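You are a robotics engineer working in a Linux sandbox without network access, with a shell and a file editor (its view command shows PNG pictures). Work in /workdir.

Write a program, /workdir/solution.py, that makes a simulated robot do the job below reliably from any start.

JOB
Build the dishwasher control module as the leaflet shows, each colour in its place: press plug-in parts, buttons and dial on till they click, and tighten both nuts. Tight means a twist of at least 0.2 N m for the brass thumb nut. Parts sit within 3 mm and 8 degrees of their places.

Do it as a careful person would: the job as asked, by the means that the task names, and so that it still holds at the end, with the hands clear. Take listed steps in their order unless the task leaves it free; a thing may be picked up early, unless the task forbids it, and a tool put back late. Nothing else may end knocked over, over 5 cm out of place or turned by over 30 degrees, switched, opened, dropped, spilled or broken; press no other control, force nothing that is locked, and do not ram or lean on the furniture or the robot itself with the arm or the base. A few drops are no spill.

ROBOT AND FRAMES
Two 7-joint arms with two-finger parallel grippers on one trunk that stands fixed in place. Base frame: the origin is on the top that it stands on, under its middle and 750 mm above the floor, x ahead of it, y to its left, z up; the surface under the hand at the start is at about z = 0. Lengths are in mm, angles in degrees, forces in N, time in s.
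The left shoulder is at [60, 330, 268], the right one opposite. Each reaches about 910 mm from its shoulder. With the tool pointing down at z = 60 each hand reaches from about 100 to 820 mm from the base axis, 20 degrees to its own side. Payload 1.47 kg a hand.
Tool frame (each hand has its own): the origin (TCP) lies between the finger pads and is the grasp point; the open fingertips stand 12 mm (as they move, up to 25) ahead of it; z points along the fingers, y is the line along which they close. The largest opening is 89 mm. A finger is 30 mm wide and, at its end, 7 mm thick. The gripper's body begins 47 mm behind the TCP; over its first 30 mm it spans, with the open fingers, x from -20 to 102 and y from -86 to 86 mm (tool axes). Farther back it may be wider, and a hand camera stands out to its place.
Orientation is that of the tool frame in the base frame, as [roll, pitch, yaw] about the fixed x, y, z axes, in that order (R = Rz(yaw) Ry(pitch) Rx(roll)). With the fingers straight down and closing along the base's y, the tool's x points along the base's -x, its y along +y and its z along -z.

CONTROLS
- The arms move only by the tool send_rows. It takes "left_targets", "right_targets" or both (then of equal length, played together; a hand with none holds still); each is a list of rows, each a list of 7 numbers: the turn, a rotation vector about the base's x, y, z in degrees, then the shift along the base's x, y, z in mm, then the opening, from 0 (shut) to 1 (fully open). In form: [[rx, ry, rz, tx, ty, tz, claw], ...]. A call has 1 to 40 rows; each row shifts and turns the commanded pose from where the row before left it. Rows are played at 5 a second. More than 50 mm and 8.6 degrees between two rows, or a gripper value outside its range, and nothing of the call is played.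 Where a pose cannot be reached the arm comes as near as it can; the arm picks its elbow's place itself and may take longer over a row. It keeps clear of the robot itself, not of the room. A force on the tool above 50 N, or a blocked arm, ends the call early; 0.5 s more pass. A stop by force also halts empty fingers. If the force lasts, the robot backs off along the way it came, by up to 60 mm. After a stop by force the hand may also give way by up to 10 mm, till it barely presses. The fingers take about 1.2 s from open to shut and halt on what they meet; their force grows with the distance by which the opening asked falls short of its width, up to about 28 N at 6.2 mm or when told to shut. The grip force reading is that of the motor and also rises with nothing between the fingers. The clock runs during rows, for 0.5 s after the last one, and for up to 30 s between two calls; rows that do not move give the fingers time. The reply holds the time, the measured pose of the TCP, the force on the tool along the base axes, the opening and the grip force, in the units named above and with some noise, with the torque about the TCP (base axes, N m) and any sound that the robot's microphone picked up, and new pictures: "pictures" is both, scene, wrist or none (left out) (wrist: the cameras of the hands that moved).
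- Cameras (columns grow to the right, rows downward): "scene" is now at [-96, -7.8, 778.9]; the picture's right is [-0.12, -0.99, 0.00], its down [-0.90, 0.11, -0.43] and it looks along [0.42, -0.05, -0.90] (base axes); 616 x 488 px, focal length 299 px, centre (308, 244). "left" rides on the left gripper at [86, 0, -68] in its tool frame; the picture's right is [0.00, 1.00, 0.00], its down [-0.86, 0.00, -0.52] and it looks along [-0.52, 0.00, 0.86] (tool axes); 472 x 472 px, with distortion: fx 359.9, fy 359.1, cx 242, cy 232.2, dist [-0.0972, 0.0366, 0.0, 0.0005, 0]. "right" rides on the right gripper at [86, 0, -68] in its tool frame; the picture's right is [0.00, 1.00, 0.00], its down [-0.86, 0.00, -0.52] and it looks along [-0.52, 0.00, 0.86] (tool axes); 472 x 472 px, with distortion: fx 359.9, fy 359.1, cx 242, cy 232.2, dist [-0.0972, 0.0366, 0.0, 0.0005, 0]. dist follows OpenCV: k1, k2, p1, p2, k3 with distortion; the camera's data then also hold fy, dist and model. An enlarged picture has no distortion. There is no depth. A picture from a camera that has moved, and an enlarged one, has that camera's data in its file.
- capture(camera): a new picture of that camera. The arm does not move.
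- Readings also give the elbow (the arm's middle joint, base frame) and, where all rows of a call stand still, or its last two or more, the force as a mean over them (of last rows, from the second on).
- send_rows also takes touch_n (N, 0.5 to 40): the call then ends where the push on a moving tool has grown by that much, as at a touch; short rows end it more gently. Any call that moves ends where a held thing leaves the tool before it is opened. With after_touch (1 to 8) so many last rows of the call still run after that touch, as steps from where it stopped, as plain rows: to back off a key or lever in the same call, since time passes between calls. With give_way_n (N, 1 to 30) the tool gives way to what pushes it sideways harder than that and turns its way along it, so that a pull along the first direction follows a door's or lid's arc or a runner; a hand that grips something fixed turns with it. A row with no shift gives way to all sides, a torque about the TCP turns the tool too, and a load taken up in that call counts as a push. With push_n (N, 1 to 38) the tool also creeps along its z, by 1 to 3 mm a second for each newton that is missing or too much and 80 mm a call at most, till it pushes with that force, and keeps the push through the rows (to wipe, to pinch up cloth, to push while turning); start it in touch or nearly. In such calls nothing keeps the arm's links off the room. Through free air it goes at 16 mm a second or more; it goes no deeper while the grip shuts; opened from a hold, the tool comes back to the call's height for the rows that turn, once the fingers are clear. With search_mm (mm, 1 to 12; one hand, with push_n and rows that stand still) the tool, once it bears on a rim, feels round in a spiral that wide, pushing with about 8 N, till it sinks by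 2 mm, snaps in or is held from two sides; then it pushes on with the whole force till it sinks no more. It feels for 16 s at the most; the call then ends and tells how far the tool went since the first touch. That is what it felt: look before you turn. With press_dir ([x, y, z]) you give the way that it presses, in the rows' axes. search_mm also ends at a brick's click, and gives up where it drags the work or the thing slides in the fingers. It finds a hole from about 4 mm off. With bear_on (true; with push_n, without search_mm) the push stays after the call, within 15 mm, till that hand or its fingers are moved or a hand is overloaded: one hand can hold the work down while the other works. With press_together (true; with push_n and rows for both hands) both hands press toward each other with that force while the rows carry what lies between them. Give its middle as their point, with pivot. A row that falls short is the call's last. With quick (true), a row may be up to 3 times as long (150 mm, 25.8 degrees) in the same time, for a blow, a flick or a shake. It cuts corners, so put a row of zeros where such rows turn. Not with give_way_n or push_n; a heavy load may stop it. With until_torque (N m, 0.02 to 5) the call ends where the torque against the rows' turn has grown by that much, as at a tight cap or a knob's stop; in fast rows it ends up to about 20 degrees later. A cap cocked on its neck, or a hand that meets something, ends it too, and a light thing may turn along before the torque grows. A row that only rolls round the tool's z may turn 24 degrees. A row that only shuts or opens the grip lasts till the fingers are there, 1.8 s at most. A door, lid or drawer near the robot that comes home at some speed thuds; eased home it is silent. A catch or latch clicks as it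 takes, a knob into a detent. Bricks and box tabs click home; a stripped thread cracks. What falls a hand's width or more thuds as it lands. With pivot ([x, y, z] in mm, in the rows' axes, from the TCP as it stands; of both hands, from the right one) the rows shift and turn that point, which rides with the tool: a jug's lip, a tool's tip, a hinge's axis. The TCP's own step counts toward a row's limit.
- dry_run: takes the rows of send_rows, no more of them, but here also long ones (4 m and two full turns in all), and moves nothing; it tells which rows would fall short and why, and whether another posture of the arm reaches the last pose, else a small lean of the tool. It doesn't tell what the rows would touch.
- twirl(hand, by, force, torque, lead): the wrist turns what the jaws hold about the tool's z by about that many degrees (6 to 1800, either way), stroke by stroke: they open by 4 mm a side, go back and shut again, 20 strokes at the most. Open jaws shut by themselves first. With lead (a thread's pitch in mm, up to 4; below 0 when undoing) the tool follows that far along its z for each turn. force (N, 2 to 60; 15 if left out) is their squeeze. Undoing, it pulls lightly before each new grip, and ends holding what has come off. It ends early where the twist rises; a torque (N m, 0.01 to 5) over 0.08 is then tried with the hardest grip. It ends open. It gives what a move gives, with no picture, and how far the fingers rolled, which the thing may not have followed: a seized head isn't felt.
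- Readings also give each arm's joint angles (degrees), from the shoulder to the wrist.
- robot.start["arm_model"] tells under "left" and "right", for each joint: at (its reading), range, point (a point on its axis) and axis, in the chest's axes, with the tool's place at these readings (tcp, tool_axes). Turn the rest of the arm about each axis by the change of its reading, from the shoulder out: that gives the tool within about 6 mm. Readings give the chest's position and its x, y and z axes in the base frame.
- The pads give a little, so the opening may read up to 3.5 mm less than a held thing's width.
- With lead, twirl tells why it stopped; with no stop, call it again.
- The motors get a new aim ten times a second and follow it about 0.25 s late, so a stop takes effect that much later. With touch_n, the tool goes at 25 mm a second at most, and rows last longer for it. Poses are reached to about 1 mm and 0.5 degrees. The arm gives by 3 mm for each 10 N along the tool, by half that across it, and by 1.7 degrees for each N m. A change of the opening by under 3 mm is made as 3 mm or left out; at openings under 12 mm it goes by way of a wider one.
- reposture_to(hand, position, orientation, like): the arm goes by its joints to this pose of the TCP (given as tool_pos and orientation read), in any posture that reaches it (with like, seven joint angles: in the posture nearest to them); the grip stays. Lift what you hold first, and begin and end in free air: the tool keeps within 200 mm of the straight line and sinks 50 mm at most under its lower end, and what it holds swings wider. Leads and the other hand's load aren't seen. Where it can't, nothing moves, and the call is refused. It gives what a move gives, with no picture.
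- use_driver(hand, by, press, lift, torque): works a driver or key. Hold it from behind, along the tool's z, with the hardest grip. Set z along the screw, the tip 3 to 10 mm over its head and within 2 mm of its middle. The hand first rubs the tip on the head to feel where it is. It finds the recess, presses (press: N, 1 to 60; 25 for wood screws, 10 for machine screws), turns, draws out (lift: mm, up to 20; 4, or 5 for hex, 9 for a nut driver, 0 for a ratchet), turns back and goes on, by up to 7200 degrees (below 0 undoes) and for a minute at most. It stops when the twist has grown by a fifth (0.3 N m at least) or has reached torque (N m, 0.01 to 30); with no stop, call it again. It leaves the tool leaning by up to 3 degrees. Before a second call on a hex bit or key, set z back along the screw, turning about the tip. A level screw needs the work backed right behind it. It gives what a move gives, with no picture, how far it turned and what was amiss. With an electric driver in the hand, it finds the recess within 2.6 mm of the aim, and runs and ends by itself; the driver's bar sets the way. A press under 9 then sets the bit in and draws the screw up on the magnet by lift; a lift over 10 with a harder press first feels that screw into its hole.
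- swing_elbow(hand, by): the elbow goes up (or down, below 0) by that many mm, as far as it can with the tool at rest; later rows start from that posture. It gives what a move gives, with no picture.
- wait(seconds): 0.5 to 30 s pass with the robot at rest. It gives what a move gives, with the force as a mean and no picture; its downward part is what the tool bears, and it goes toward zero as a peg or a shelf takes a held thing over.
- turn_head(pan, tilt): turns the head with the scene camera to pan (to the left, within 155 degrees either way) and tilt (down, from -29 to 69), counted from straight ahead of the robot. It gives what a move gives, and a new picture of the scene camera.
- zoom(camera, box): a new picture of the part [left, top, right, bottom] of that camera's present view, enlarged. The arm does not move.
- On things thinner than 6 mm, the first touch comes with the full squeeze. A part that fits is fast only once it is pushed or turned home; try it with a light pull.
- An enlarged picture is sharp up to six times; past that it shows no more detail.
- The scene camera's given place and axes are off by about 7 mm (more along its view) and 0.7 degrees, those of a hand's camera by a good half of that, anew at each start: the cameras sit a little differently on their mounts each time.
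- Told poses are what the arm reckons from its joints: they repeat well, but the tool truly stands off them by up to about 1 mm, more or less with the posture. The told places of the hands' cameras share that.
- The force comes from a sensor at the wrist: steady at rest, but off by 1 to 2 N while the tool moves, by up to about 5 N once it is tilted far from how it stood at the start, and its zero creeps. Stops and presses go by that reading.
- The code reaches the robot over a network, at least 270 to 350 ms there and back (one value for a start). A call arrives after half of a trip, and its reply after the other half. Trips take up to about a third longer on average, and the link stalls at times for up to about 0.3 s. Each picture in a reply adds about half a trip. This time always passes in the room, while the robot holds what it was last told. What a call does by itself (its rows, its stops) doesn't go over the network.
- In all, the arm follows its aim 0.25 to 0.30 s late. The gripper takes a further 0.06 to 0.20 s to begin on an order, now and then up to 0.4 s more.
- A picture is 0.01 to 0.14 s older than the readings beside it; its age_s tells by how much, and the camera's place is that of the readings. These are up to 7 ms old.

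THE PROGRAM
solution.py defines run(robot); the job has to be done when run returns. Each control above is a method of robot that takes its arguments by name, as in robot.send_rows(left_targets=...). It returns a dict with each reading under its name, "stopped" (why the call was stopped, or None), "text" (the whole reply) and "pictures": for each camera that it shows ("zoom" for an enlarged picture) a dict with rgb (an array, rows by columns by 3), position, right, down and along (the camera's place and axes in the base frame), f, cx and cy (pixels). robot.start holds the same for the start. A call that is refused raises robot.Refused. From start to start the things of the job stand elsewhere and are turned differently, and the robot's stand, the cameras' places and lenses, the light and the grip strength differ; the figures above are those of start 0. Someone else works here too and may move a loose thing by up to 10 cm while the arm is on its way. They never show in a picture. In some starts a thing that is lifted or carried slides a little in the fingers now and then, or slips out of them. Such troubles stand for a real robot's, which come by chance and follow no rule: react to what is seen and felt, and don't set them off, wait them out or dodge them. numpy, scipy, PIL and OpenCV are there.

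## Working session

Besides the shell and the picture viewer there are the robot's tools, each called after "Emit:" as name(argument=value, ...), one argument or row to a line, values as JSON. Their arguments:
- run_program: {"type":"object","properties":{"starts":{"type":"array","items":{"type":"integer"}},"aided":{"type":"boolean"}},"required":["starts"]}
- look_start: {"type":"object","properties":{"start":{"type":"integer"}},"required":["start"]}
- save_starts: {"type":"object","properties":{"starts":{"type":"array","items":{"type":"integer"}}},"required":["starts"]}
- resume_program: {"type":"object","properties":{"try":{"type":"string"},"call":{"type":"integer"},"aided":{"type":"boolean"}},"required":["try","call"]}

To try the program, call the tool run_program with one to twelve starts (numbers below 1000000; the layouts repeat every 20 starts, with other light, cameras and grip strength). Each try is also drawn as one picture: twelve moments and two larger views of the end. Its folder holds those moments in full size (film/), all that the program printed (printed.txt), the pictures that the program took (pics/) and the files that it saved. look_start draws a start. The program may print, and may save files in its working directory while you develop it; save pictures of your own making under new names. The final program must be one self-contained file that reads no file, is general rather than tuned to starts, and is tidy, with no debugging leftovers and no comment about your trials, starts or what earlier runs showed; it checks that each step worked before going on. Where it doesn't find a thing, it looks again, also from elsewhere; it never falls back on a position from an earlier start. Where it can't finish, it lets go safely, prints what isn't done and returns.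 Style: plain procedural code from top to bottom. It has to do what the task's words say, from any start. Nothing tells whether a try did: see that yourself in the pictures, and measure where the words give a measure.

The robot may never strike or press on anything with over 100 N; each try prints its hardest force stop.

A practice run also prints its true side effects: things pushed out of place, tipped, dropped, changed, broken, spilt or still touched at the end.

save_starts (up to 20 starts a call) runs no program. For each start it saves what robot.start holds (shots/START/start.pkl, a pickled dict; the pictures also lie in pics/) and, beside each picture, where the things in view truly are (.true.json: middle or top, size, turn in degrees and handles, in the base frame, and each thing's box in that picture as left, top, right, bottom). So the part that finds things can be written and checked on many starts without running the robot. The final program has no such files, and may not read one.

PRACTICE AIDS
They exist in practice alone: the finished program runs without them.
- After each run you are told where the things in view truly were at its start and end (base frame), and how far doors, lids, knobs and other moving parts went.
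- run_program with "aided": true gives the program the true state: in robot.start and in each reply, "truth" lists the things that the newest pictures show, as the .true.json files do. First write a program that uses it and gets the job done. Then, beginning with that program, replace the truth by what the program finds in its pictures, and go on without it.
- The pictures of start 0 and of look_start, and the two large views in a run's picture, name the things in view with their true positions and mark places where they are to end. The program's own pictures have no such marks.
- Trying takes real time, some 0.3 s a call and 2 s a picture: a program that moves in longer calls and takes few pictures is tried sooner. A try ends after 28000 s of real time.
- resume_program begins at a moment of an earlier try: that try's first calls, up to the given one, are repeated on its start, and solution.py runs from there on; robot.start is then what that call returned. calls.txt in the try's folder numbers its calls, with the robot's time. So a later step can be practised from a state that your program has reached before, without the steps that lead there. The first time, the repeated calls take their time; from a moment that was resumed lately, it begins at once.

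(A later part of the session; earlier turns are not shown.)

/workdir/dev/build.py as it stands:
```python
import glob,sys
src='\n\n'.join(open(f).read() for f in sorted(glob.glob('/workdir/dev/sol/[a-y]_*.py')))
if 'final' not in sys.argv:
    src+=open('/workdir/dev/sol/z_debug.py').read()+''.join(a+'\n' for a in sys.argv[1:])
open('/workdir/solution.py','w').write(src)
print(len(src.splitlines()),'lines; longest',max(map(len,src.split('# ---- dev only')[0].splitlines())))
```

```bash
cd /workdir && cat dev/sol/g_handle.py dev/sol/h_fit.py
```

```text
# ---------------------------------------------------------------------------------------------
# Picking up and setting down
# ---------------------------------------------------------------------------------------------

UP = np.array([0, 0, 1.])
LEAST_TILT, MOST_TILT = -15, 66


def seat_of(step):
    """The pose that a step's thing is to end in."""
    name, x, y, z = step
    return STATE["unit"] @ shift(x, y, z + (spec_of(name)["size"][2] / 2 if is_small(name) else 0))


def settled(name, pose):
    """How a small part comes to rest if it is let go in this pose."""
    axis = np.abs(pose[2, :3]).argmax()
    levelling = Rotation.align_vectors([UP], [pose[:3, axis] * np.sign(pose[2, axis])])[0]
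    pose = nudged(pose, np.r_[0, 0, 0, levelling.as_rotvec(degrees=True)], np.eye(3))
    return raised(pose, support_under(pose[:3, 3]) + extent(name, pose, UP) / 2 - pose[2, 3])


def small_grip(thing, aim, cost, azimuth, tilt, offset, height, gap):
    """A grip with the part so far toward the camera, and the fingertips so high above its foot."""
    name, pose = thing["name"], thing["pose"]
    width = extent(name, pose, pointing(azimuth)[:3, 1])
    tips = pose[2, 3] - extent(name, pose, UP) / 2 + height + 15 * abs(np.sin(np.radians(tilt)))
    tool = (shift(*pose[:2, 3], tips) @ turn("z", azimuth) @ shift(-offset, 0, 0)
            @ pointing(0, tilt) @ shift(0, 0, -tip_length(width)))
    return dict(thing=thing, aim=aim, tool=tool, width=width, gap=gap, cost=cost + 5 - gap)


def grips_on(thing, aim):
    """Grips to "fit" a thing at once, to "tip" it a quarter turn toward upright, or only to "move" it."""
    name, pose, spec = thing["name"], thing["pose"], spec_of(thing["name"])
    if not is_small(name):
        return [dict(thing=thing, aim=aim, width=spec["width"], gap=6, cost=abs(tilt) / 2,
                     tool=(raised(pose, abs(tilt) / 6) @ shift(*spec["grip"]) @ pointing(spec["heading"] + way, tilt)
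                           @ shift(0, 0, -tip_length(spec["width"]))))
                for way, tilt in product((0, 180), (0, LEAST_TILT, 18)) if aim == "fit"]
    lean, gaps = lean_of(pose), (5, 2.5)
    on_end = abs(lean - 90) > 45
    front = heading(pose[:3, 0 if on_end else 2])
    spins = on_end and is_round(name)
    square = np.arange(0, 360, 15) if spins else (front, front + 180)
    if aim == "fit":
        return [small_grip(thing, aim, extra, azimuth, 0, 0, spec["bare"] + extra, gap)
                for azimuth, extra, gap in product(square, (0, 2), gaps) if lean < 6]
    if aim == "tip":
        tilts = (-3, 3) if is_round(name) else (-10, -3, 3)
        return [small_grip(thing, aim, 2 * tilts.index(tilt) + 2 * (height - 1), azimuth, tilt,
                           extent(name, pose, pointing(azimuth)[:3, 0]) / 2 - 16.5, height, gap)
                for azimuth, tilt, height, gap in product(square if on_end else [front], tilts, (1, 3.8), gaps)
                if lean > 60]
    azimuths = front + np.arange(0, 360, 30 if spins else 90)
    return [small_grip(thing, aim, 22 + abs(tilt) / 8 + abs(offset) / 2 + height, azimuth, tilt,
                       offset - 15 * np.sin(np.radians(tilt)), height, gap)
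            for azimuth, tilt, offset, height, gap
            in product(azimuths, (0, LEAST_TILT, 25, 45), (0, -6, 6, -11, 11), (1.5, 4, 7), gaps)
            if not (tilt and abs(offset) > 6)]


def clear_roll(hand, tool, wrist, way, room):
    """How far the tool can roll one way round a nut, with its wrist that far round already."""
    width = PARTS["nut"]["size"][0]
    for angle in range(0, 168, 12):
        if way * wrist + angle > 148 or hand_crowding(room, tool @ turn("z", way * (angle + 12)), width, 4) > 12:
            return angle
    return 168


def wrist_angle(hand, tool):
    """About how far the last joint is from its middle in this pose."""
    return wrap(heading(tool[:3, 3] - shoulder_of(hand)) - azimuth_of(tool))


def plan_seating(hand, step, hold, width, room):
    """The best of the turns at which a thing that is held in this way can go into its seat."""
    name, options = step[0], []
    for angle in (range(0, 360, 15) if is_round(name) else (0, 180) if is_small(name) else (0,)):
        tool, cost = seat_of(step) @ turn("z", angle) @ inverse(hold), 0
        if name == "nut":
            wrist = wrist_angle(hand, tool)
            cost = (168 - clear_roll(hand, tool, wrist, 1, room)) / 6 + BARRED * (abs(wrist) > 152)
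        options.append(dict(tool=tool, angle=angle, width=width, gap=3, cost=cost))
    return cheapest(hand, options, room)


def seating_handicaps(step):
    """For each hand, how much worse than the other it is placed to seat a small part."""
    _, depth, height = spec_of(step[0])["size"]
    hold = shift(0, 0, tip_length(depth) + spec_of(step[0])["bare"] - height / 2) @ turn("x", 180)
    room = room_maps()
    costs = {hand: plan_seating(hand, step, hold, depth, room)["cost"] for hand in HANDS}
    return {hand: max(0, cost - min(costs.values()) - 6) for hand, cost in costs.items()}


def plan_grip(thing, step, aims=("fit", "tip", "move")):
    """The cheapest grip on a thing by either hand, counting in what it takes to seat it."""
    room, best = room_maps(thing), dict(cost=BARRED)
    for aim, hand in product(aims, sorted(HANDS, key=lambda hand: hand not in STATE["out"])):
        grips = grips_on(thing, aim)
        for grip in grips:
            grip["cost"] += 2 * (hand not in STATE["out"]) + STATE["handicaps"][hand] * (aim == "fit")
            if not is_small(step[0]):
                hold = inverse(grip["tool"]) @ thing["pose"]
                grip["seating"] = plan_seating(hand, step, hold, grip["width"], room)
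                grip["cost"] += grip["seating"]["cost"]
        best = cheapest(hand, grips, room, best)
    return best


def plan_next_grip(thing, step):
    """A grip on the thing or, if it is hemmed in, on a part that is in the way."""
    grip = plan_grip(thing, step)
    neighbours = [other for other in STATE["things"] if other is not thing and is_small(other["name"])
                  and apart(other["pose"], thing["pose"]) < 60]
    for other in sorted(neighbours, key=lambda other: apart(other["pose"], thing["pose"])):
        if grip["cost"] >= BARRED:
            grip = plan_grip(other, step, ("move",))
    if grip["cost"] >= BARRED:
        forget(thing)
        raise Setback(f"the {thing['name']} can't be reached")
    return grip


def forget(thing):
    STATE["things"] = [other for other in STATE["things"] if other is not thing]


def look_again(hand, thing, ends_known):
    """Measures a thing's pose from just above it."""
    name, pose = thing["name"], thing["pose"]
    if is_small(name):
        names = {step[0] for step in STATE["steps"] if is_small(step[0])}
        found = identify(close_up(hand, pose[:3, 3], 80), pose[:3, 3], names, 9)
        found = found["pose"] if found and found["name"] == name else None
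        if found is not None and ends_known and found[:3, 2] @ pose[:3, 2] < -.7:
            found = found @ turn("x", 180)
    else:
        quality, found = fit_flat(photograph(hand), shape_of(name), pose, 8, np.arange(-3, 4), 1, (9, 9, 2, 1, 1, 5))
        found = found if quality > .45 else None
    if found is None:
        forget(thing)
        raise Setback(f"the {name} isn't where it was")
    thing["pose"] = found


def hover_over(thing, step):
    """Brings a hand over the next thing to be gripped, and gives the grip as seen from there."""
    grip, ends_known = plan_next_grip(thing, step), False
    for _ in range(4):
        hand, before = grip["hand"], grip["thing"]["pose"]
        travel(hand, raised(grip["tool"], HOVER), grip["joints"])
        look_again(hand, grip["thing"], ends_known)
        ends_known |= before[:3, 2] @ grip["thing"]["pose"][:3, 2] < -.7
        grip = plan_next_grip(thing, step)
        if grip["hand"] == hand and alike(raised(grip["tool"], HOVER), tool_pose(hand), 25, 35):
            return grip
    raise Setback(f"no grip on the {thing['name']} held good")


def take(grip):
    """Closes the fingers on a thing and lifts it."""
    hand, thing, tool, width = grip["hand"], grip["thing"], grip["tool"], grip["width"]
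    opening = width + 2 * grip["gap"]
    set_jaws(hand, opening)
    go(hand, raised(tool, 32), 20)
    arrived = glide(hand, raised(tool, 6), 5, touch_n=4) and glide(hand, tool, 3, touch_n=4)
    if arrived:
        set_jaws(hand, 0)
    forget(thing)
    if not arrived or abs(opening_of(hand) - width) > 3:
        STATE["failures"].append((hand, tool))
        set_jaws(hand, opening)
        lift(hand, HOVER)
        raise Setback(f"the fingers didn't get hold of the {thing['name']}")
    hold = inverse(tool) @ thing["pose"]
    hold[::2, 3] = (inverse(tool_pose(hand)) @ thing["pose"])[::2, 3]
    down = -turn("z", azimuth_of(tool))[:3, 0] if grip["aim"] == "tip" else -UP
    STATE["load"] = dict(hand=hand, name=thing["name"], width=opening_of(hand), hold=hold, attitude=tool,
                         origin=thing["pose"], down=down @ thing["pose"][:3, :3])
    lift(hand, HOVER)


def let_go(gap):
    load, STATE["load"] = STATE["load"], None
    set_jaws(load["hand"], load["width"] + 2 * gap)


def free_spots(room, near, hands):
    """Roomy places on the bench or a tray that these hands reach, with their costs, the best first."""
    space = depth_inside(np.isin(room["heights"], (0, TRAY_TOP)) & (room["clutter"] == 0))
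    costs = distances_from(near) / 60 + np.maximum(70 - space, 0) / 6
    for hand in hands:
        costs += np.maximum(np.abs(distances_from(shoulder_of(hand)) - 460) - 200, 0) / 8
    usable = ((space > 32) & (MAP_PLACES[..., 0] > 160))[::15, ::15]
    spots = zip(costs[::15, ::15][usable], MAP_PLACES[::15, ::15][usable])
    return sorted(spots, key=lambda spot: spot[0])[:40]


def plan_setting_down(load):
    """The best place and attitude for the hand to leave its load in, with a view to the next grip."""
    hand, name, hold, room = load["hand"], load["name"], load["hold"], room_maps()
    if not is_small(name):
        places = [(0, load["origin"] @ inverse(hold))]
    else:
        next_hand = min(HANDS, key=lambda other: STATE["handicaps"][other] + 10 * (other != hand))
        down = hold[:3, :3] @ load["down"]
        tilt = np.clip(np.degrees(np.arctan2(-down[0], down[2])), LEAST_TILT, MOST_TILT)
        spots, places = free_spots(room, (load["origin"] + STATE["unit"])[:2, 3] / 2, {hand, next_hand}), []
        for azimuth in range(0, 360, 30):
            attitude = pointing(azimuth, tilt)
            pose = attitude @ hold
            foot = pose[:3, 3] - UP * extent(name, pose, UP) / 2
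            tipping = pointing(heading(pose[:3, 2]), -6)
            for cost, spot in spots:
                place = np.r_[spot, support_under(spot)]
                if abs(pose[2, 2]) < .7:
                    tool = shift(*place + 30 * UP) @ tipping
                    cost += hand_crowding(room, tool, 20, 5) + max(0, abs(wrist_angle(next_hand, tool)) - 130) / 4
                places.append((cost, shift(*place - foot) @ attitude))
    options = [dict(tool=raised(tool, 6), width=load["width"], gap=5, cost=cost) for cost, tool in places]
    return cheapest(hand, options, room)


def set_down():
    """Leaves a small part on a free spot, and a large one where it came from."""
    load = STATE["load"]
    hand, name, plan = load["hand"], load["name"], plan_setting_down(load)
    if plan["cost"] >= BARRED:
        raise Setback(f"there is no room to set the {name} down")
    travel(hand, raised(plan["tool"], HOVER), plan["joints"])
    go(hand, raised(plan["tool"], 30), 20)
    if glide(hand, plan["tool"], 4, touch_n=4):
        glide(hand, raised(plan["tool"], -12), 1, touch_n=2)
    if tool_pose(hand)[2, 3] > plan["tool"][2, 3] + 3:
        STATE["failures"].append((hand, plan["tool"]))
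        lift(hand, HOVER)
        raise Setback(f"something is in the way of setting the {name} down")
    pose = tool_pose(hand) @ load["hold"]
    STATE["things"].append(dict(name=name, pose=settled(name, pose) if is_small(name) else load["origin"]))
    let_go(5)
    lift(hand, HOVER)
# ---------------------------------------------------------------------------------------------
# Fitting
# ---------------------------------------------------------------------------------------------

TIGHT_TORQUE = .3


def add_to_unit(step):
    """Counts the step as done, and its thing as a piece of the unit."""
    x, y, z = (inverse(STATE["unit"]) @ seat_of(step))[:3, 3]
    solids = [(a + x, b + y, width, depth, low + z, high + z, rounded)
              for a, b, width, depth, low, high, rounded in spec_of(step[0])["solids"]]
    STATE["built"] = dict(size=STATE["built"]["size"], solids=STATE["built"]["solids"] + solids)
    STATE["steps"].pop(0)


def check_hold(view):
    """Measures how the load sits in the fingers; it may have slid or swung between them."""
    load, tool = STATE["load"], view["tool"]
    shape, expected, axes = shape_of(load["name"]), tool @ load["hold"], tool[:3, :3]
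    spin = 0 if is_small(load["name"]) else 1
    quality, pose = refine(view, shape, expected, (1, .3, .2, spin, spin, spin), axes)
    guesses = [nudged(expected, np.r_[0, 0, 0, 0, swing, 0], axes) for swing in range(-20, 21, 4)]
    placings = likely_placings(view, shape, guesses, 8, 1, axes.T[::2])[:5]
    slid = best_of([refine(view, shape, start, (2, .3, 2, spin, 8, spin), axes) for start in placings], pose)
    if slid[0] > quality + .08:
        quality, pose = slid
    if quality > .3:
        load["hold"] = inverse(tool) @ pose
    if lean_of(load["attitude"] @ load["hold"]) > 8:
        raise Setback(f"the {load['name']} sits askew in the fingers")


def check_seat(view, step):
    """Measures where the unit stands by the surroundings of a seat."""
    name, x, y, _ = step
    nearby = [solid for solid in STATE["built"]["solids"]
              if abs(solid[0] - x) < solid[2] / 2 + 70 and abs(solid[1] - y) < solid[3] / 2 + 70]
    width, depth, height = spec_of(name)["size"]
    along, _, ahead = STATE["load"]["hold"][:3, 3]
    view["screens"].append(box(along, 0, width + 2, depth + 2, ahead - height / 2 - 1, ahead + height / 2 + 1))
    shape = make_shape([(a - x, b - y, *rest) for a, b, *rest in nearby], 2)
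    quality, pose = fit_flat(view, shape, STATE["unit"] @ shift(x, y, 0), 6, (-1.5, 0, 1.5), slack=(9, 9, 0, 0, 0, 1))
    if quality < .33:
        STATE["stale"] = True
        raise Setback("the housing isn't where it was")
    STATE["unit"] = pose @ shift(-x, -y, 0)


def carry_to_seat(step):
    """Takes the load to above its seat; gives the turn at which it is to go in."""
    load = STATE["load"]
    plan = plan_seating(load["hand"], step, load["hold"], load["width"], room_maps())
    if plan["cost"] >= BARRED:
        raise Setback(f"the seat of the {step[0]} can't be reached")
    travel(load["hand"], raised(plan["tool"], HOVER), plan["joints"])
    return plan["angle"]


def seated_tool(step, angle):
    return seat_of(step) @ turn("z", angle) @ inverse(STATE["load"]["hold"])


def height_over(hand, tool):
    return tool_pose(hand)[2, 3] - tool[2, 3]


def lay_in(step):
    """Lowers the board or the fascia over the studs."""
    hand = STATE["load"]["hand"]
    carry_to_seat(step)
    check_hold(photograph(hand))
    tool = seated_tool(step, 0)
    go(hand, raised(tool, 50), 15)
    go(hand, raised(tool, 44))
    if glide(hand, raised(tool, 22), 1.5, touch_n=5):
        glide(hand, raised(tool, -4), 2, touch_n=6)
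    if abs(height_over(hand, tool)) > 2.5:
        glide(hand, raised(tool, HOVER), 10)
        check_hold(photograph(hand))
        raise Setback(f"the {step[0]} didn't go down over the studs")
    let_go(6)
    add_to_unit(step)
    lift(hand, HOVER)


def start_in(step, leeway):
    """Lowers a small part until it is within the leeway of its seat; gives the tool's pose for that seat."""
    hand, angle = STATE["load"]["hand"], carry_to_seat(step)
    for _ in range(3):
        go(hand, raised(seated_tool(step, angle), 32), 25)
        view = close_up(hand, seat_of(step)[:3, 3] + 10 * UP, 110)
        check_hold(view)
        check_seat(view, step)
        tool = seated_tool(step, angle)
        go(hand, raised(tool, 14), 10)
        STATE["clicked"] = False
        glide(hand, raised(tool, 9), 2.5, touch_n=3) and glide(hand, raised(tool, -5), 1, touch_n=3)
        if height_over(hand, tool) > leeway:
            play(hand, np.zeros((2, 6)), push_n=8 if step[0] == "nut" else 14, search_mm=3)
        if STATE["clicked"] or height_over(hand, tool) <= leeway:
            return tool
        lift(hand, 20)
    raise Setback(f"the {step[0]} didn't find its seat")


def press_with_fingertips(hand, step):
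    """Presses on a part that sits in its seat but hasn't clicked."""
    top = seat_of(step)[:3, 3] + UP * spec_of(step[0])["size"][2] / 2
    tool = shift(*top) @ pointing(azimuth_of(tool_pose(hand))) @ shift(0, 0, -tip_length(0))
    go(hand, raised(tool, 14), 15)
    set_jaws(hand, 0)
    glide(hand, raised(tool, -3), 1, touch_n=3)
    for force in (28, 37, 37):
        if not STATE["clicked"]:
            push(hand, force, 10)
    push(hand, 1)


def press_in(step):
    """Presses a plug-in part, a button cap or the dial home until it clicks."""
    hand = STATE["load"]["hand"]
    start_in(step, 3.5)
    for force in (16, 23):
        if not STATE["clicked"]:
            push(hand, force)
    push(hand, 1, 6)
    let_go(3)
    try:
        if not STATE["clicked"]:
            lift(hand, 25)
            press_with_fingertips(hand, step)
    finally:
        add_to_unit(step)
        if not STATE["clicked"]:
            STATE["faults"].append(f"the {step[0]} is in its place but didn't click")
    lift(hand, HOVER)


def roll(hand, angle, rate, **options):
    """Rolls the tool about its fingers' line; gives how far it went and whether it was stopped."""
    before, count = tool_pose(hand), int(np.ceil(abs(angle) / rate))
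    reply = play(hand, [np.r_[before[:3, 2] * angle / count, 0, 0, 0]] * count, **options)
    return angle + wrap(azimuth_of(before) - azimuth_of(tool_pose(hand)) - angle), bool(reply["stopped"])


def regrip_nut(hand, start, sunk):
    """Lets go of a nut, rolls back to the start of the stroke and grips it again, so much lower."""
    set_jaws(hand, PARTS["nut"]["size"][0] + 8)
    back = (azimuth_of(start) - azimuth_of(tool_pose(hand)) + 30) % 360 - 30
    if back > 8:
        roll(hand, -back, 23)
    go(hand, raised(start, -sunk))
    set_jaws(hand, 0)


def twist_on(hand):
    return -np.dot(STATE["reading"][hand + "_wrist_torque"], tool_pose(hand)[:3, 2])


def screw_on(step):
    """Starts a nut on its stud, runs it down stroke by stroke and tightens it."""
    hand = STATE["load"]["hand"]
    seated = start_in(step, THREAD_LENGTH + 1.3)
    push(hand, 4, 5)
    room, tool = room_maps(), tool_pose(hand)
    wrist = joints_of(hand)[6] * STATE["arms"][hand]["axis"][0][2]
    stroke = max(clear_roll(hand, tool, wrist, 1, room), 24)
    back = min(clear_roll(hand, tool, wrist, -1, room), 168 - stroke)
    start = shift(*tool[:2, 3], seated[2, 3] + THREAD_LENGTH + 1) @ pointing(azimuth_of(tool) + back)
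    STATE["load"] = None
    add_to_unit(step)
    fault = "a nut is on its stud but isn't tight"
    STATE["faults"].append(fault)
    turns, full = 0, THREAD_LENGTH / THREAD_PITCH
    while turns < full + 4:
        rolled, snug = roll(hand, stroke, 23 if turns + stroke / 360 < full - .7 else 6, until_torque=.12)
        turns, stroke, back = turns + rolled / 360, stroke + back, 0
        regrip_nut(hand, start, min(turns, full) * THREAD_PITCH)
        if snug:
            slack = twist_on(hand)
            rolled, tight = roll(hand, min(stroke, 58), 1.5, until_torque=TIGHT_TORQUE)
            if turns > full - 1.5 and (tight or twist_on(hand) - slack > .8 * TIGHT_TORQUE):
                STATE["faults"].remove(fault)
                break
            turns += rolled / 360
            regrip_nut(hand, start, min(turns, full) * THREAD_PITCH)
        play(hand, [(0, 0, 0, 0, 0, -1)])
    set_jaws(hand, PARTS["nut"]["size"][0] + 8)
    lift(hand, HOVER)
```

```bash
cd /workdir && python3 dev/build.py "STOP_AT='fuse'"
```

```text
1772 lines; longest 121
```

Emit:
run_program(
  starts=[0,2,4,7,10,11,12,13],
)

```text
start 0: the program ran to its end; ended at 31 s after 16 calls; force stops 0; side effects: none; picture: runs/013_start0/film.png
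truly, at the start (base frame, mm): control housing middle [261.0, -117.0, 30.0], turned 144.0 degrees; green circuit board middle [251.0, 290.0, 30.0], turned -90.0 degrees; control fascia middle [276.0, -477.0, 29.0], turned -88.0 degrees; plug-in relay middle [421.0, 462.0, 8.0], turned 74.0 degrees; plug-in relay middle [349.0, 342.0, 19.0], turned -90.0 degrees; plug-in relay middle [349.0, 290.0, 19.0], turned -90.0 degrees; round board fuse middle [344.0, 224.0, 14.0], turned -179.0 degrees; round board fuse middle [349.0, 186.0, 17.0], turned -90.0 degrees; timer display middle [364.0, 474.0, 11.0], turned -47.0 degrees; board buzzer middle [397.0, 320.0, 17.0], turned -90.0 degrees; white coding plug middle [397.0, 182.0, 17.0], turned -90.0 degrees; blue coding plug middle [157.0, 270.0, 6.0], turned -89.0 degrees; yellow coding plug middle [399.0, 239.0, 14.0], turned 139.0 degrees; brass thumb nut middle [420.0, -376.0, 16.0], turned -88.0 degrees; brass thumb nut middle [377.0, -441.0, 16.0], turned -90.0 degrees; blue button cap middle [384.0, -600.0, 15.0], turned 21.0 degrees
truly, at the end (base frame, mm): control housing middle [261.0, -117.0, 30.0], turned 144.0 degrees; green circuit board middle [251.0, 290.0, 30.0], turned -90.0 degrees; control fascia middle [276.0, -477.0, 29.0], turned -88.0 degrees; plug-in relay middle [421.0, 462.0, 8.0], turned 74.0 degrees; plug-in relay middle [349.0, 342.0, 19.0], turned -90.0 degrees; plug-in relay middle [349.0, 290.0, 19.0], turned -90.0 degrees; round board fuse middle [344.0, 224.0, 14.0], turned -179.0 degrees; round board fuse middle [349.0, 186.0, 17.0], turned -90.0 degrees; timer display middle [364.0, 474.0, 11.0], turned -47.0 degrees; board buzzer middle [397.0, 320.0, 17.0], turned -90.0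 degrees; white coding plug middle [397.0, 182.0, 17.0], turned -90.0 degrees; blue coding plug middle [157.0, 270.0, 6.0], turned -89.0 degrees; yellow coding plug middle [399.0, 239.0, 14.0], turned 139.0 degrees; brass thumb nut middle [420.0, -376.0, 16.0], turned -88.0 degrees; brass thumb nut middle [377.0, -441.0, 16.0], turned -90.0 degrees; blue button cap middle [384.0, -600.0, 15.0], turned 21.0 degrees
)
    ~~~~~~~~~~^^
  File "solution.py", line 1161, in take_stock
    unit = find_large("unit", views)
  File "solution.py", line 1729, in g
    t = _time.process_time(); r = f(*a, **k); s = show(r, *a, **k)
                                  ~^^^^^^^^^
  File "solution.py", line 642, in find_large
    for score, guess in rough_places(name, views):
                        ~~~~~~~~~~~~^^^^^^^^^^^^^
  File "solution.py", line 620, in rough_places
    half, angles, scores = np.array(LARGE[name]["size"]) / 2, np.arange(0, 180, 3), []
                                    ~~~~~^^^^^^
KeyError: 'unit'

start 2: the program ran to its end; ended at 29 s after 16 calls; force stops 0; side effects: none; picture: runs/013_start2/film.png
truly, at the start (base frame, mm): control housing middle [247.0, -158.0, 30.0], turned -175.0 degrees; green circuit board middle [251.0, 290.0, 30.0], turned -90.0 degrees; control fascia middle [274.0, -471.0, 29.0], turned -93.0 degrees; plug-in relay middle [349.0, 394.0, 19.0], turned -90.0 degrees; plug-in relay middle [397.0, 359.0, 16.0], turned -48.0 degrees; plug-in relay middle [356.0, 282.0, 16.0], turned -155.0 degrees; round board fuse middle [349.0, 238.0, 17.0], turned -90.0 degrees; round board fuse middle [365.0, 173.0, 14.0], turned 161.0 degrees; timer display middle [321.0, 477.0, 11.0], turned -83.0 degrees; board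 buzzer middle [397.0, 320.0, 17.0], turned -90.0 degrees; white coding plug middle [397.0, 182.0, 17.0], turned -90.0 degrees; blue coding plug middle [475.0, 312.0, 6.0], turned 163.0 degrees; yellow coding plug middle [397.0, 226.0, 17.0], turned -90.0 degrees; brass thumb nut middle [426.0, -479.0, 16.0], turned 0.0 degrees; green button cap middle [427.0, -283.0, 7.0], turned 135.0 degrees; cycle dial middle [412.0, -580.0, 17.0], turned -93.0 degrees
truly, at the end (base frame, mm): control housing middle [247.0, -158.0, 30.0], turned -175.0 degrees; green circuit board middle [251.0, 290.0, 30.0], turned -90.0 degrees; control fascia middle [274.0, -471.0, 29.0], turned -93.0 degrees; plug-in relay middle [397.0, 359.0, 16.0], turned -48.0 degrees; plug-in relay middle [356.0, 282.0, 16.0], turned -155.0 degrees; round board fuse middle [349.0, 238.0, 17.0], turned -90.0 degrees; round board fuse middle [365.0, 173.0, 14.0], turned 161.0 degrees; board buzzer middle [397.0, 320.0, 17.0], turned -90.0 degrees; white coding plug middle [397.0, 182.0, 17.0], turned -90.0 degrees; blue coding plug middle [475.0, 312.0, 6.0], turned 163.0 degrees; yellow coding plug middle [397.0, 226.0, 17.0], turned -90.0 degrees; brass thumb nut middle [425.0, -432.0, 16.0], turned 85.0 degrees; brass thumb nut middle [426.0, -479.0, 16.0], turned 0.0 degrees; blue button cap middle [375.0, -556.0, 15.0], turned -93.0 degrees; white button cap middle [240.0, -301.0, 7.0], turned -98.0 degrees; red button cap middle [372.0, -522.0, 15.0], turned -7.0 degrees
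)
    ~~~~~~~~~~^^
  File "solution.py", line 1161, in take_stock
    unit = find_large("unit", views)
  File "solution.py", line 1729, in g
    t = _time.process_time(); r = f(*a, **k); s = show(r, *a, **k)
                                  ~^^^^^^^^^
  File "solution.py", line 642, in find_large
    for score, guess in rough_places(name, views):
                        ~~~~~~~~~~~~^^^^^^^^^^^^^
  File "solution.py", line 620, in rough_places
    half, angles, scores = np.array(LARGE[name]["size"]) / 2, np.arange(0, 180, 3), []
                                    ~~~~~^^^^^^
KeyError: 'unit'

start 4: the program ran to its end; ended at 45 s after 26 calls; force stops 0; side effects: none; picture: runs/013_start4/film.png
truly, at the start (base frame, mm): control housing middle [170.0, 59.0, 30.0], turned 77.0 degrees; green circuit board middle [201.0, 440.0, 30.0], turned -90.0 degrees; control fascia middle [220.0, -324.0, 29.0], turned -92.0 degrees; plug-in relay middle [282.0, 624.0, 8.0], turned 126.0 degrees; plug-in relay middle [299.0, 492.0, 19.0], turned -90.0 degrees; plug-in relay middle [299.0, 440.0, 19.0], turned -90.0 degrees; timer display middle [315.0, 546.0, 19.0], turned -45.0 degrees; board buzzer middle [347.0, 470.0, 17.0], turned -90.0 degrees; blue coding plug middle [429.0, 413.0, 6.0], turned -32.0 degrees; yellow coding plug middle [347.0, 376.0, 17.0], turned -90.0 degrees; spray bottle middle [550.0, -188.0, 135.0], turned 4.0 degrees; carrot top middle [517.0, -352.0, 12.0], turned -176.0 degrees; lemon peel middle [542.0, -389.0, 13.0], turned 64.0 degrees; scrap saucer middle [520.0, -378.0, 10.0], turned -26.0 degrees; celery stub middle [500.0, -391.0, 12.0], turned -56.0 degrees; fascia parts board middle [266.0, -326.0, 6.0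], turned -92.0 degrees
truly, at the end (base frame, mm): control housing middle [170.0, 59.0, 30.0], turned 77.0 degrees; green circuit board middle [201.0, 440.0, 30.0], turned -90.0 degrees; control fascia middle [220.0, -324.0, 29.0], turned -92.0 degrees; plug-in relay middle [282.0, 624.0, 8.0], turned 126.0 degrees; plug-in relay middle [299.0, 492.0, 19.0], turned -90.0 degrees; plug-in relay middle [299.0, 440.0, 19.0], turned -90.0 degrees; timer display middle [315.0, 546.0, 19.0], turned -45.0 degrees; board buzzer middle [347.0, 470.0, 17.0], turned -90.0 degrees; blue coding plug middle [429.0, 413.0, 6.0], turned -32.0 degrees; yellow coding plug middle [347.0, 376.0, 17.0], turned -90.0 degrees; brass thumb nut middle [379.0, -98.0, 8.0], turned -93.0 degrees; brass thumb nut middle [329.0, -252.0, 16.0], turned -66.0 degrees; blue button cap middle [324.0, -406.0, 15.0], turned -92.0 degrees; red button cap middle [325.0, -354.0, 15.0], turned -92.0 degrees; green button cap middle [327.0, -302.0, 15.0], turned -92.0 degrees; cycle dial middle [361.0, -429.0, 17.0], turned -92.0 degrees
10 Setback: the right hand was stopped on its way
13 Setback: the right hand was stopped on its way
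16 Setback: the right hand was stopped on its way
19 Setback: the right hand was stopped on its way
22 Setback: the right hand was stopped on its way
25 Setback: the right hand was stopped on its way
28 Setback: the right hand was stopped on its way
31 Setback: the right hand was stopped on its way
34 Setback: the right hand was stopped on its way
38 Setback: the right hand was stopped on its way
45 Not done: the board isn't fitted; the relay isn't fitted; the relay isn't fitted; the relay isn't fitted; the fuse isn't fitted; the fuse isn't fitted; the buzzer isn't fitted; the display isn't fitted; the white plug isn't fitted; the blue plug isn't fitted; the yellow plug isn't fitted; the fascia isn't fitted; the nut isn't fitted; the nut isn't fitted; the blue cap isn't fitted; the white cap isn't fitted; the red cap isn't fitted; the green cap isn't fitted; the dial isn't fitted

start 7: the program ran to its end; ended at 30 s after 16 calls; force stops 0; side effects: none; picture: runs/013_start7/film.png
truly, at the start (base frame, mm): control housing middle [219.0, -116.0, 30.0], turned 170.0 degrees; green circuit board middle [251.0, 290.0, 30.0], turned -90.0 degrees; control fascia middle [259.0, -455.0, 29.0], turned -90.0 degrees; plug-in relay middle [310.0, 462.0, 8.0], turned 138.0 degrees; plug-in relay middle [349.0, 342.0, 19.0], turned -90.0 degrees; plug-in relay middle [490.0, 280.0, 8.0], turned 76.0 degrees; round board fuse middle [341.0, 180.0, 14.0], turned -32.0 degrees; round board fuse middle [370.0, 195.0, 14.0], turned 23.0 degrees; timer display middle [403.0, 484.0, 11.0], turned -60.0 degrees; board buzzer middle [397.0, 320.0, 17.0], turned -90.0 degrees; white coding plug middle [360.0, 223.0, 14.0], turned -12.0 degrees; blue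 coding plug middle [397.0, 270.0, 17.0], turned -90.0 degrees; yellow coding plug middle [397.0, 226.0, 17.0], turned -90.0 degrees; brass thumb nut middle [358.0, -384.0, 16.0], turned 178.0 degrees; brass thumb nut middle [416.0, -305.0, 10.0], turned -148.0 degrees; blue button cap middle [365.0, -533.0, 15.0], turned -90.0 degrees
truly, at the end (base frame, mm): control housing middle [219.0, -116.0, 30.0], turned 170.0 degrees; green circuit board middle [251.0, 290.0, 30.0], turned -90.0 degrees; control fascia middle [259.0, -455.0, 29.0], turned -90.0 degrees; plug-in relay middle [310.0, 462.0, 8.0], turned 138.0 degrees; plug-in relay middle [349.0, 342.0, 19.0], turned -90.0 degrees; plug-in relay middle [490.0, 280.0, 8.0], turned 76.0 degrees; round board fuse middle [341.0, 180.0, 14.0], turned -32.0 degrees; round board fuse middle [370.0, 195.0, 14.0], turned 23.0 degrees; timer display middle [403.0, 484.0, 11.0], turned -60.0 degrees; board buzzer middle [397.0, 320.0, 17.0], turned -90.0 degrees; white coding plug middle [360.0, 223.0, 14.0], turned -12.0 degrees; blue coding plug middle [397.0, 270.0, 17.0], turned -90.0 degrees; yellow coding plug middle [397.0, 226.0, 17.0], turned -90.0 degrees; brass thumb nut middle [358.0, -384.0, 16.0], turned 178.0 degrees; brass thumb nut middle [416.0, -305.0, 10.0], turned -148.0 degrees; blue button cap middle [365.0, -533.0, 15.0], turned -90.0 degrees
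)
    ~~~~~~~~~~^^
  File "solution.py", line 1161, in take_stock
    unit = find_large("unit", views)
  File "solution.py", line 1729, in g
    t = _time.process_time(); r = f(*a, **k); s = show(r, *a, **k)
                                  ~^^^^^^^^^
  File "solution.py", line 642, in find_large
    for score, guess in rough_places(name, views):
                        ~~~~~~~~~~~~^^^^^^^^^^^^^
  File "solution.py", line 620, in rough_places
    half, angles, scores = np.array(LARGE[name]["size"]) / 2, np.arange(0, 180, 3), []
                                    ~~~~~^^^^^^
KeyError: 'unit'

start 10: the program ran to its end; ended at 30 s after 16 calls; force stops 0; side effects: none; picture: runs/013_start10/film.png
truly, at the start (base frame, mm): control housing middle [257.0, -97.0, 30.0], turned 133.0 degrees; green circuit board middle [251.0, 290.0, 30.0], turned -90.0 degrees; control fascia middle [259.0, -455.0, 29.0], turned -90.0 degrees; plug-in relay middle [406.0, 396.0, 16.0], turned 110.0 degrees; plug-in relay middle [349.0, 342.0, 19.0], turned -90.0 degrees; plug-in relay middle [533.0, 291.0, 8.0], turned 78.0 degrees; round board fuse middle [361.0, 240.0, 14.0], turned -111.0 degrees; round board fuse middle [354.0, 175.0, 14.0], turned 78.0 degrees; timer display middle [333.0, 480.0, 11.0], turned 78.0 degrees; board buzzer middle [397.0, 320.0, 17.0], turned -90.0 degrees; white coding plug middle [401.0, 173.0, 14.0], turned -2.0 degrees; blue coding plug middle [471.0, 318.0, 6.0], turned 74.0 degrees; yellow coding plug middle [397.0, 226.0, 17.0], turned -90.0 degrees; brass thumb nut middle [405.0, -359.0, 16.0], turned -90.0 degrees; green button cap middle [424.0, -298.0, 7.0], turned -77.0 degrees; cycle dial middle [408.0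, -568.0, 17.0], turned -95.0 degrees
truly, at the end (base frame, mm): control housing middle [257.0, -97.0, 30.0], turned 133.0 degrees; green circuit board middle [251.0, 290.0, 30.0], turned -90.0 degrees; control fascia middle [259.0, -455.0, 29.0], turned -90.0 degrees; plug-in relay middle [349.0, 342.0, 19.0], turned -90.0 degrees; plug-in relay middle [533.0, 291.0, 8.0], turned 78.0 degrees; round board fuse middle [361.0, 240.0, 14.0], turned -111.0 degrees; round board fuse middle [354.0, 175.0, 14.0], turned 78.0 degrees; board buzzer middle [397.0, 320.0, 17.0], turned -90.0 degrees; white coding plug middle [401.0, 173.0, 14.0], turned -2.0 degrees; blue coding plug middle [471.0, 318.0, 6.0], turned 74.0 degrees; yellow coding plug middle [397.0, 226.0, 17.0], turned -90.0 degrees; brass thumb nut middle [405.0, -359.0, 16.0], turned -90.0 degrees; brass thumb nut middle [405.0, -421.0, 16.0], turned -90.0 degrees; blue button cap middle [365.0, -533.0, 15.0], turned -90.0 degrees; white button cap middle [357.0, -440.0, 15.0], turned 83.0 degrees; red button cap middle [365.0, -481.0, 15.0], turned -90.0 degrees
)
    ~~~~~~~~~~^^
  File "solution.py", line 1161, in take_stock
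    unit = find_large("unit", views)
  File "solution.py", line 1729, in g
    t = _time.process_time(); r = f(*a, **k); s = show(r, *a, **k)
                                  ~^^^^^^^^^
  File "solution.py", line 642, in find_large
    for score, guess in rough_places(name, views):
                        ~~~~~~~~~~~~^^^^^^^^^^^^^
  File "solution.py", line 620, in rough_places
    half, angles, scores = np.array(LARGE[name]["size"]) / 2, np.arange(0, 180, 3), []
                                    ~~~~~^^^^^^
KeyError: 'unit'

start 11: the program ran to its end; ended at 29 s after 16 calls; force stops 0; side effects: none; picture: runs/013_start11/film.png
truly, at the start (base frame, mm): control housing middle [245.0, -110.0, 30.0], turned -5.0 degrees; green circuit board middle [251.0, 290.0, 30.0], turned -90.0 degrees; control fascia middle [274.0, -449.0, 29.0], turned -90.0 degrees; plug-in relay middle [341.0, 336.0, 16.0], turned -27.0 degrees; plug-in relay middle [404.0, 284.0, 16.0], turned -1.0 degrees; round board fuse middle [349.0, 215.0, 14.0], turned 96.0 degrees; round board fuse middle [349.0, 186.0, 17.0], turned -90.0 degrees; timer display middle [397.0, 386.0, 19.0], turned -90.0 degrees; board buzzer middle [397.0, 320.0, 17.0], turned -90.0 degrees; white coding plug middle [397.0, 182.0, 17.0], turned -90.0 degrees; blue coding plug middle [492.0, 261.0, 6.0], turned 23.0 degrees; yellow coding plug middle [414.0, 227.0, 14.0], turned -157.0 degrees; brass thumb nut middle [372.0, -270.0, 8.0], turned -76.0 degrees; white button cap middle [425.0, -388.0, 15.0], turned 13.0 degrees; green button cap middle [425.0, -328.0, 15.0], turned 59.0 degrees; cycle dial middle [418.0, -549.0, 17.0], turned -90.0 degrees
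truly, at the end (base frame, mm): control housing middle [245.0, -110.0, 30.0], turned -5.0 degrees; green circuit board middle [251.0, 290.0, 30.0], turned -90.0 degrees; control fascia middle [274.0, -449.0, 29.0], turned -90.0 degrees; plug-in relay middle [341.0, 336.0, 16.0], turned -27.0 degrees; plug-in relay middle [404.0, 284.0, 16.0], turned -1.0 degrees; round board fuse middle [349.0, 215.0, 14.0], turned 96.0 degrees; round board fuse middle [349.0, 186.0, 17.0], turned -90.0 degrees; timer display middle [397.0, 386.0, 19.0], turned -90.0 degrees; board buzzer middle [397.0, 320.0, 17.0], turned -90.0 degrees; white coding plug middle [397.0, 182.0, 17.0], turned -90.0 degrees; blue coding plug middle [492.0, 261.0, 6.0], turned 23.0 degrees; yellow coding plug middle [414.0, 227.0, 14.0], turned -157.0 degrees; brass thumb nut middle [372.0, -270.0, 8.0], turned -76.0 degrees; brass thumb nut middle [433.0, -449.0, 16.0], turned 149.0 degrees; blue button cap middle [428.0, -502.0, 15.0], turned 39.0 degrees; white button cap middle [425.0, -388.0, 15.0], turned 13.0 degrees
)
    ~~~~~~~~~~^^
  File "solution.py", line 1161, in take_stock
    unit = find_large("unit", views)
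  File "solution.py", line 1729, in g
    t = _time.process_time(); r = f(*a, **k); s = show(r, *a, **k)
                                  ~^^^^^^^^^
  File "solution.py", line 642, in find_large
    for score, guess in rough_places(name, views):
                        ~~~~~~~~~~~~^^^^^^^^^^^^^
  File "solution.py", line 620, in rough_places
    half, angles, scores = np.array(LARGE[name]["size"]) / 2, np.arange(0, 180, 3), []
                                    ~~~~~^^^^^^
KeyError: 'unit'

start 12: the program ran to its end; ended at 30 s after 16 calls; force stops 0; side effects: none; picture: runs/013_start12/film.png
truly, at the start (base frame, mm): control housing middle [221.0, -87.0, 30.0], turned 155.0 degrees; green circuit board middle [251.0, 290.0, 30.0], turned -90.0 degrees; control fascia middle [282.0, -467.0, 29.0], turned -91.0 degrees; plug-in relay middle [379.0, 480.0, 8.0], turned 139.0 degrees; plug-in relay middle [309.0, 510.0, 8.0], turned -162.0 degrees; plug-in relay middle [444.0, 308.0, 8.0], turned -169.0 degrees; round board fuse middle [349.0, 238.0, 17.0], turned -90.0 degrees; round board fuse middle [371.0, 211.0, 14.0], turned 161.0 degrees; timer display middle [306.0, 451.0, 11.0], turned -3.0 degrees; board buzzer middle [397.0, 320.0, 17.0], turned -90.0 degrees; white coding plug middle [393.0, 173.0, 14.0], turned 134.0 degrees; blue coding plug middle [509.0, 259.0, 6.0], turned -154.0 degrees; yellow coding plug middle [397.0, 226.0, 17.0], turned -90.0 degrees; cycle dial middle [424.0, -569.0, 17.0], turned -91.0 degrees; control module leaflet middle [568.0, -59.0, 133.0], turned -95.0 degrees; relay parts board middle [305.0, 290.0, 6.0], turned -90.0 degrees
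truly, at the end (base frame, mm): control housing middle [221.0, -87.0, 30.0], turned 155.0 degrees; green circuit board middle [251.0, 290.0, 30.0], turned -90.0 degrees; control fascia middle [282.0, -467.0, 29.0], turned -91.0 degrees; plug-in relay middle [444.0, 308.0, 8.0], turned -169.0 degrees; round board fuse middle [349.0, 238.0, 17.0], turned -90.0 degrees; round board fuse middle [371.0, 211.0, 14.0], turned 161.0 degrees; timer display middle [306.0, 451.0, 11.0], turned -3.0 degrees; board buzzer middle [397.0, 320.0, 17.0], turned -90.0 degrees; white coding plug middle [393.0, 173.0, 14.0], turned 134.0 degrees; blue coding plug middle [509.0, 259.0, 6.0], turned -154.0 degrees; yellow coding plug middle [397.0, 226.0, 17.0], turned -90.0 degrees; brass thumb nut middle [430.0, -373.0, 16.0], turned -91.0 degrees; brass thumb nut middle [429.0, -435.0, 16.0], turned -91.0 degrees; blue button cap middle [387.0, -547.0, 15.0], turned -91.0 degrees; white button cap middle [390.0, -391.0, 15.0], turned -91.0 degrees; red button cap middle [388.0, -495.0, 15.0], turned -91.0 degrees
)
    ~~~~~~~~~~^^
  File "solution.py", line 1161, in take_stock
    unit = find_large("unit", views)
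  File "solution.py", line 1729, in g
    t = _time.process_time(); r = f(*a, **k); s = show(r, *a, **k)
                                  ~^^^^^^^^^
  File "solution.py", line 642, in find_large
    for score, guess in rough_places(name, views):
                        ~~~~~~~~~~~~^^^^^^^^^^^^^
  File "solution.py", line 620, in rough_places
    half, angles, scores = np.array(LARGE[name]["size"]) / 2, np.arange(0, 180, 3), []
                                    ~~~~~^^^^^^
KeyError: 'unit'

start 13: the program ran to its end; ended at 32 s after 16 calls; force stops 0; side effects: none; picture: runs/013_start13/film.png
truly, at the start (base frame, mm): control housing middle [211.0, -96.0, 30.0], turned 81.0 degrees; green circuit board middle [251.0, 290.0, 30.0], turned -90.0 degrees; control fascia middle [285.0, -461.0, 29.0], turned -88.0 degrees; plug-in relay middle [349.0, 342.0, 19.0], turned -90.0 degrees; plug-in relay middle [511.0, 318.0, 8.0], turned -95.0 degrees; round board fuse middle [349.0, 238.0, 17.0], turned -90.0 degrees; round board fuse middle [390.0, 186.0, 14.0], turned 116.0 degrees; timer display middle [397.0, 386.0, 19.0], turned -90.0 degrees; board buzzer middle [397.0, 320.0, 17.0], turned -90.0 degrees; white coding plug middle [418.0, 180.0, 14.0], turned -172.0 degrees; blue coding plug middle [513.0, 263.0, 6.0], turned -26.0 degrees; yellow coding plug middle [397.0, 226.0, 17.0], turned -90.0 degrees; brass thumb nut middle [428.0, -237.0, 8.0], turned -157.0 degrees; brass thumb nut middle [423.0, -283.0, 8.0], turned -1.0 degrees; white button cap middle [421.0, -375.0, 15.0], turned 50.0 degrees; cycle dial middle [432.0, -556.0, 17.0], turned -88.0 degrees
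truly, at the end (base frame, mm): control housing middle [211.0, -96.0, 30.0], turned 81.0 degrees; green circuit board middle [251.0, 290.0, 30.0], turned -90.0 degrees; control fascia middle [285.0, -461.0, 29.0], turned -88.0 degrees; plug-in relay middle [349.0, 342.0, 19.0], turned -90.0 degrees; plug-in relay middle [511.0, 318.0, 8.0], turned -95.0 degrees; round board fuse middle [349.0, 238.0, 17.0], turned -90.0 degrees; round board fuse middle [390.0, 186.0, 14.0], turned 116.0 degrees; timer display middle [397.0, 386.0, 19.0], turned -90.0 degrees; board buzzer middle [397.0, 320.0, 17.0], turned -90.0 degrees; white coding plug middle [418.0, 180.0, 14.0], turned -172.0 degrees; blue coding plug middle [513.0, 263.0, 6.0], turned -26.0 degrees; yellow coding plug middle [397.0, 226.0, 17.0], turned -90.0 degrees; brass thumb nut middle [428.0, -237.0, 8.0], turned -157.0 degrees; brass thumb nut middle [423.0, -283.0, 8.0], turned -1.0 degrees; blue button cap middle [387.0, -575.0, 15.0], turned -97.0 degrees; white button cap middle [421.0, -375.0, 15.0], turned 50.0 degrees
)
    ~~~~~~~~~~^^
  File "solution.py", line 1161, in take_stock
    unit = find_large("unit", views)
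  File "solution.py", line 1729, in g
    t = _time.process_time(); r = f(*a, **k); s = show(r, *a, **k)
                                  ~^^^^^^^^^
  File "solution.py", line 642, in find_large
    for score, guess in rough_places(name, views):
                        ~~~~~~~~~~~~^^^^^^^^^^^^^
  File "solution.py", line 620, in rough_places
    half, angles, scores = np.array(LARGE[name]["size"]) / 2, np.arange(0, 180, 3), []
                                    ~~~~~^^^^^^
KeyError: 'unit'
```

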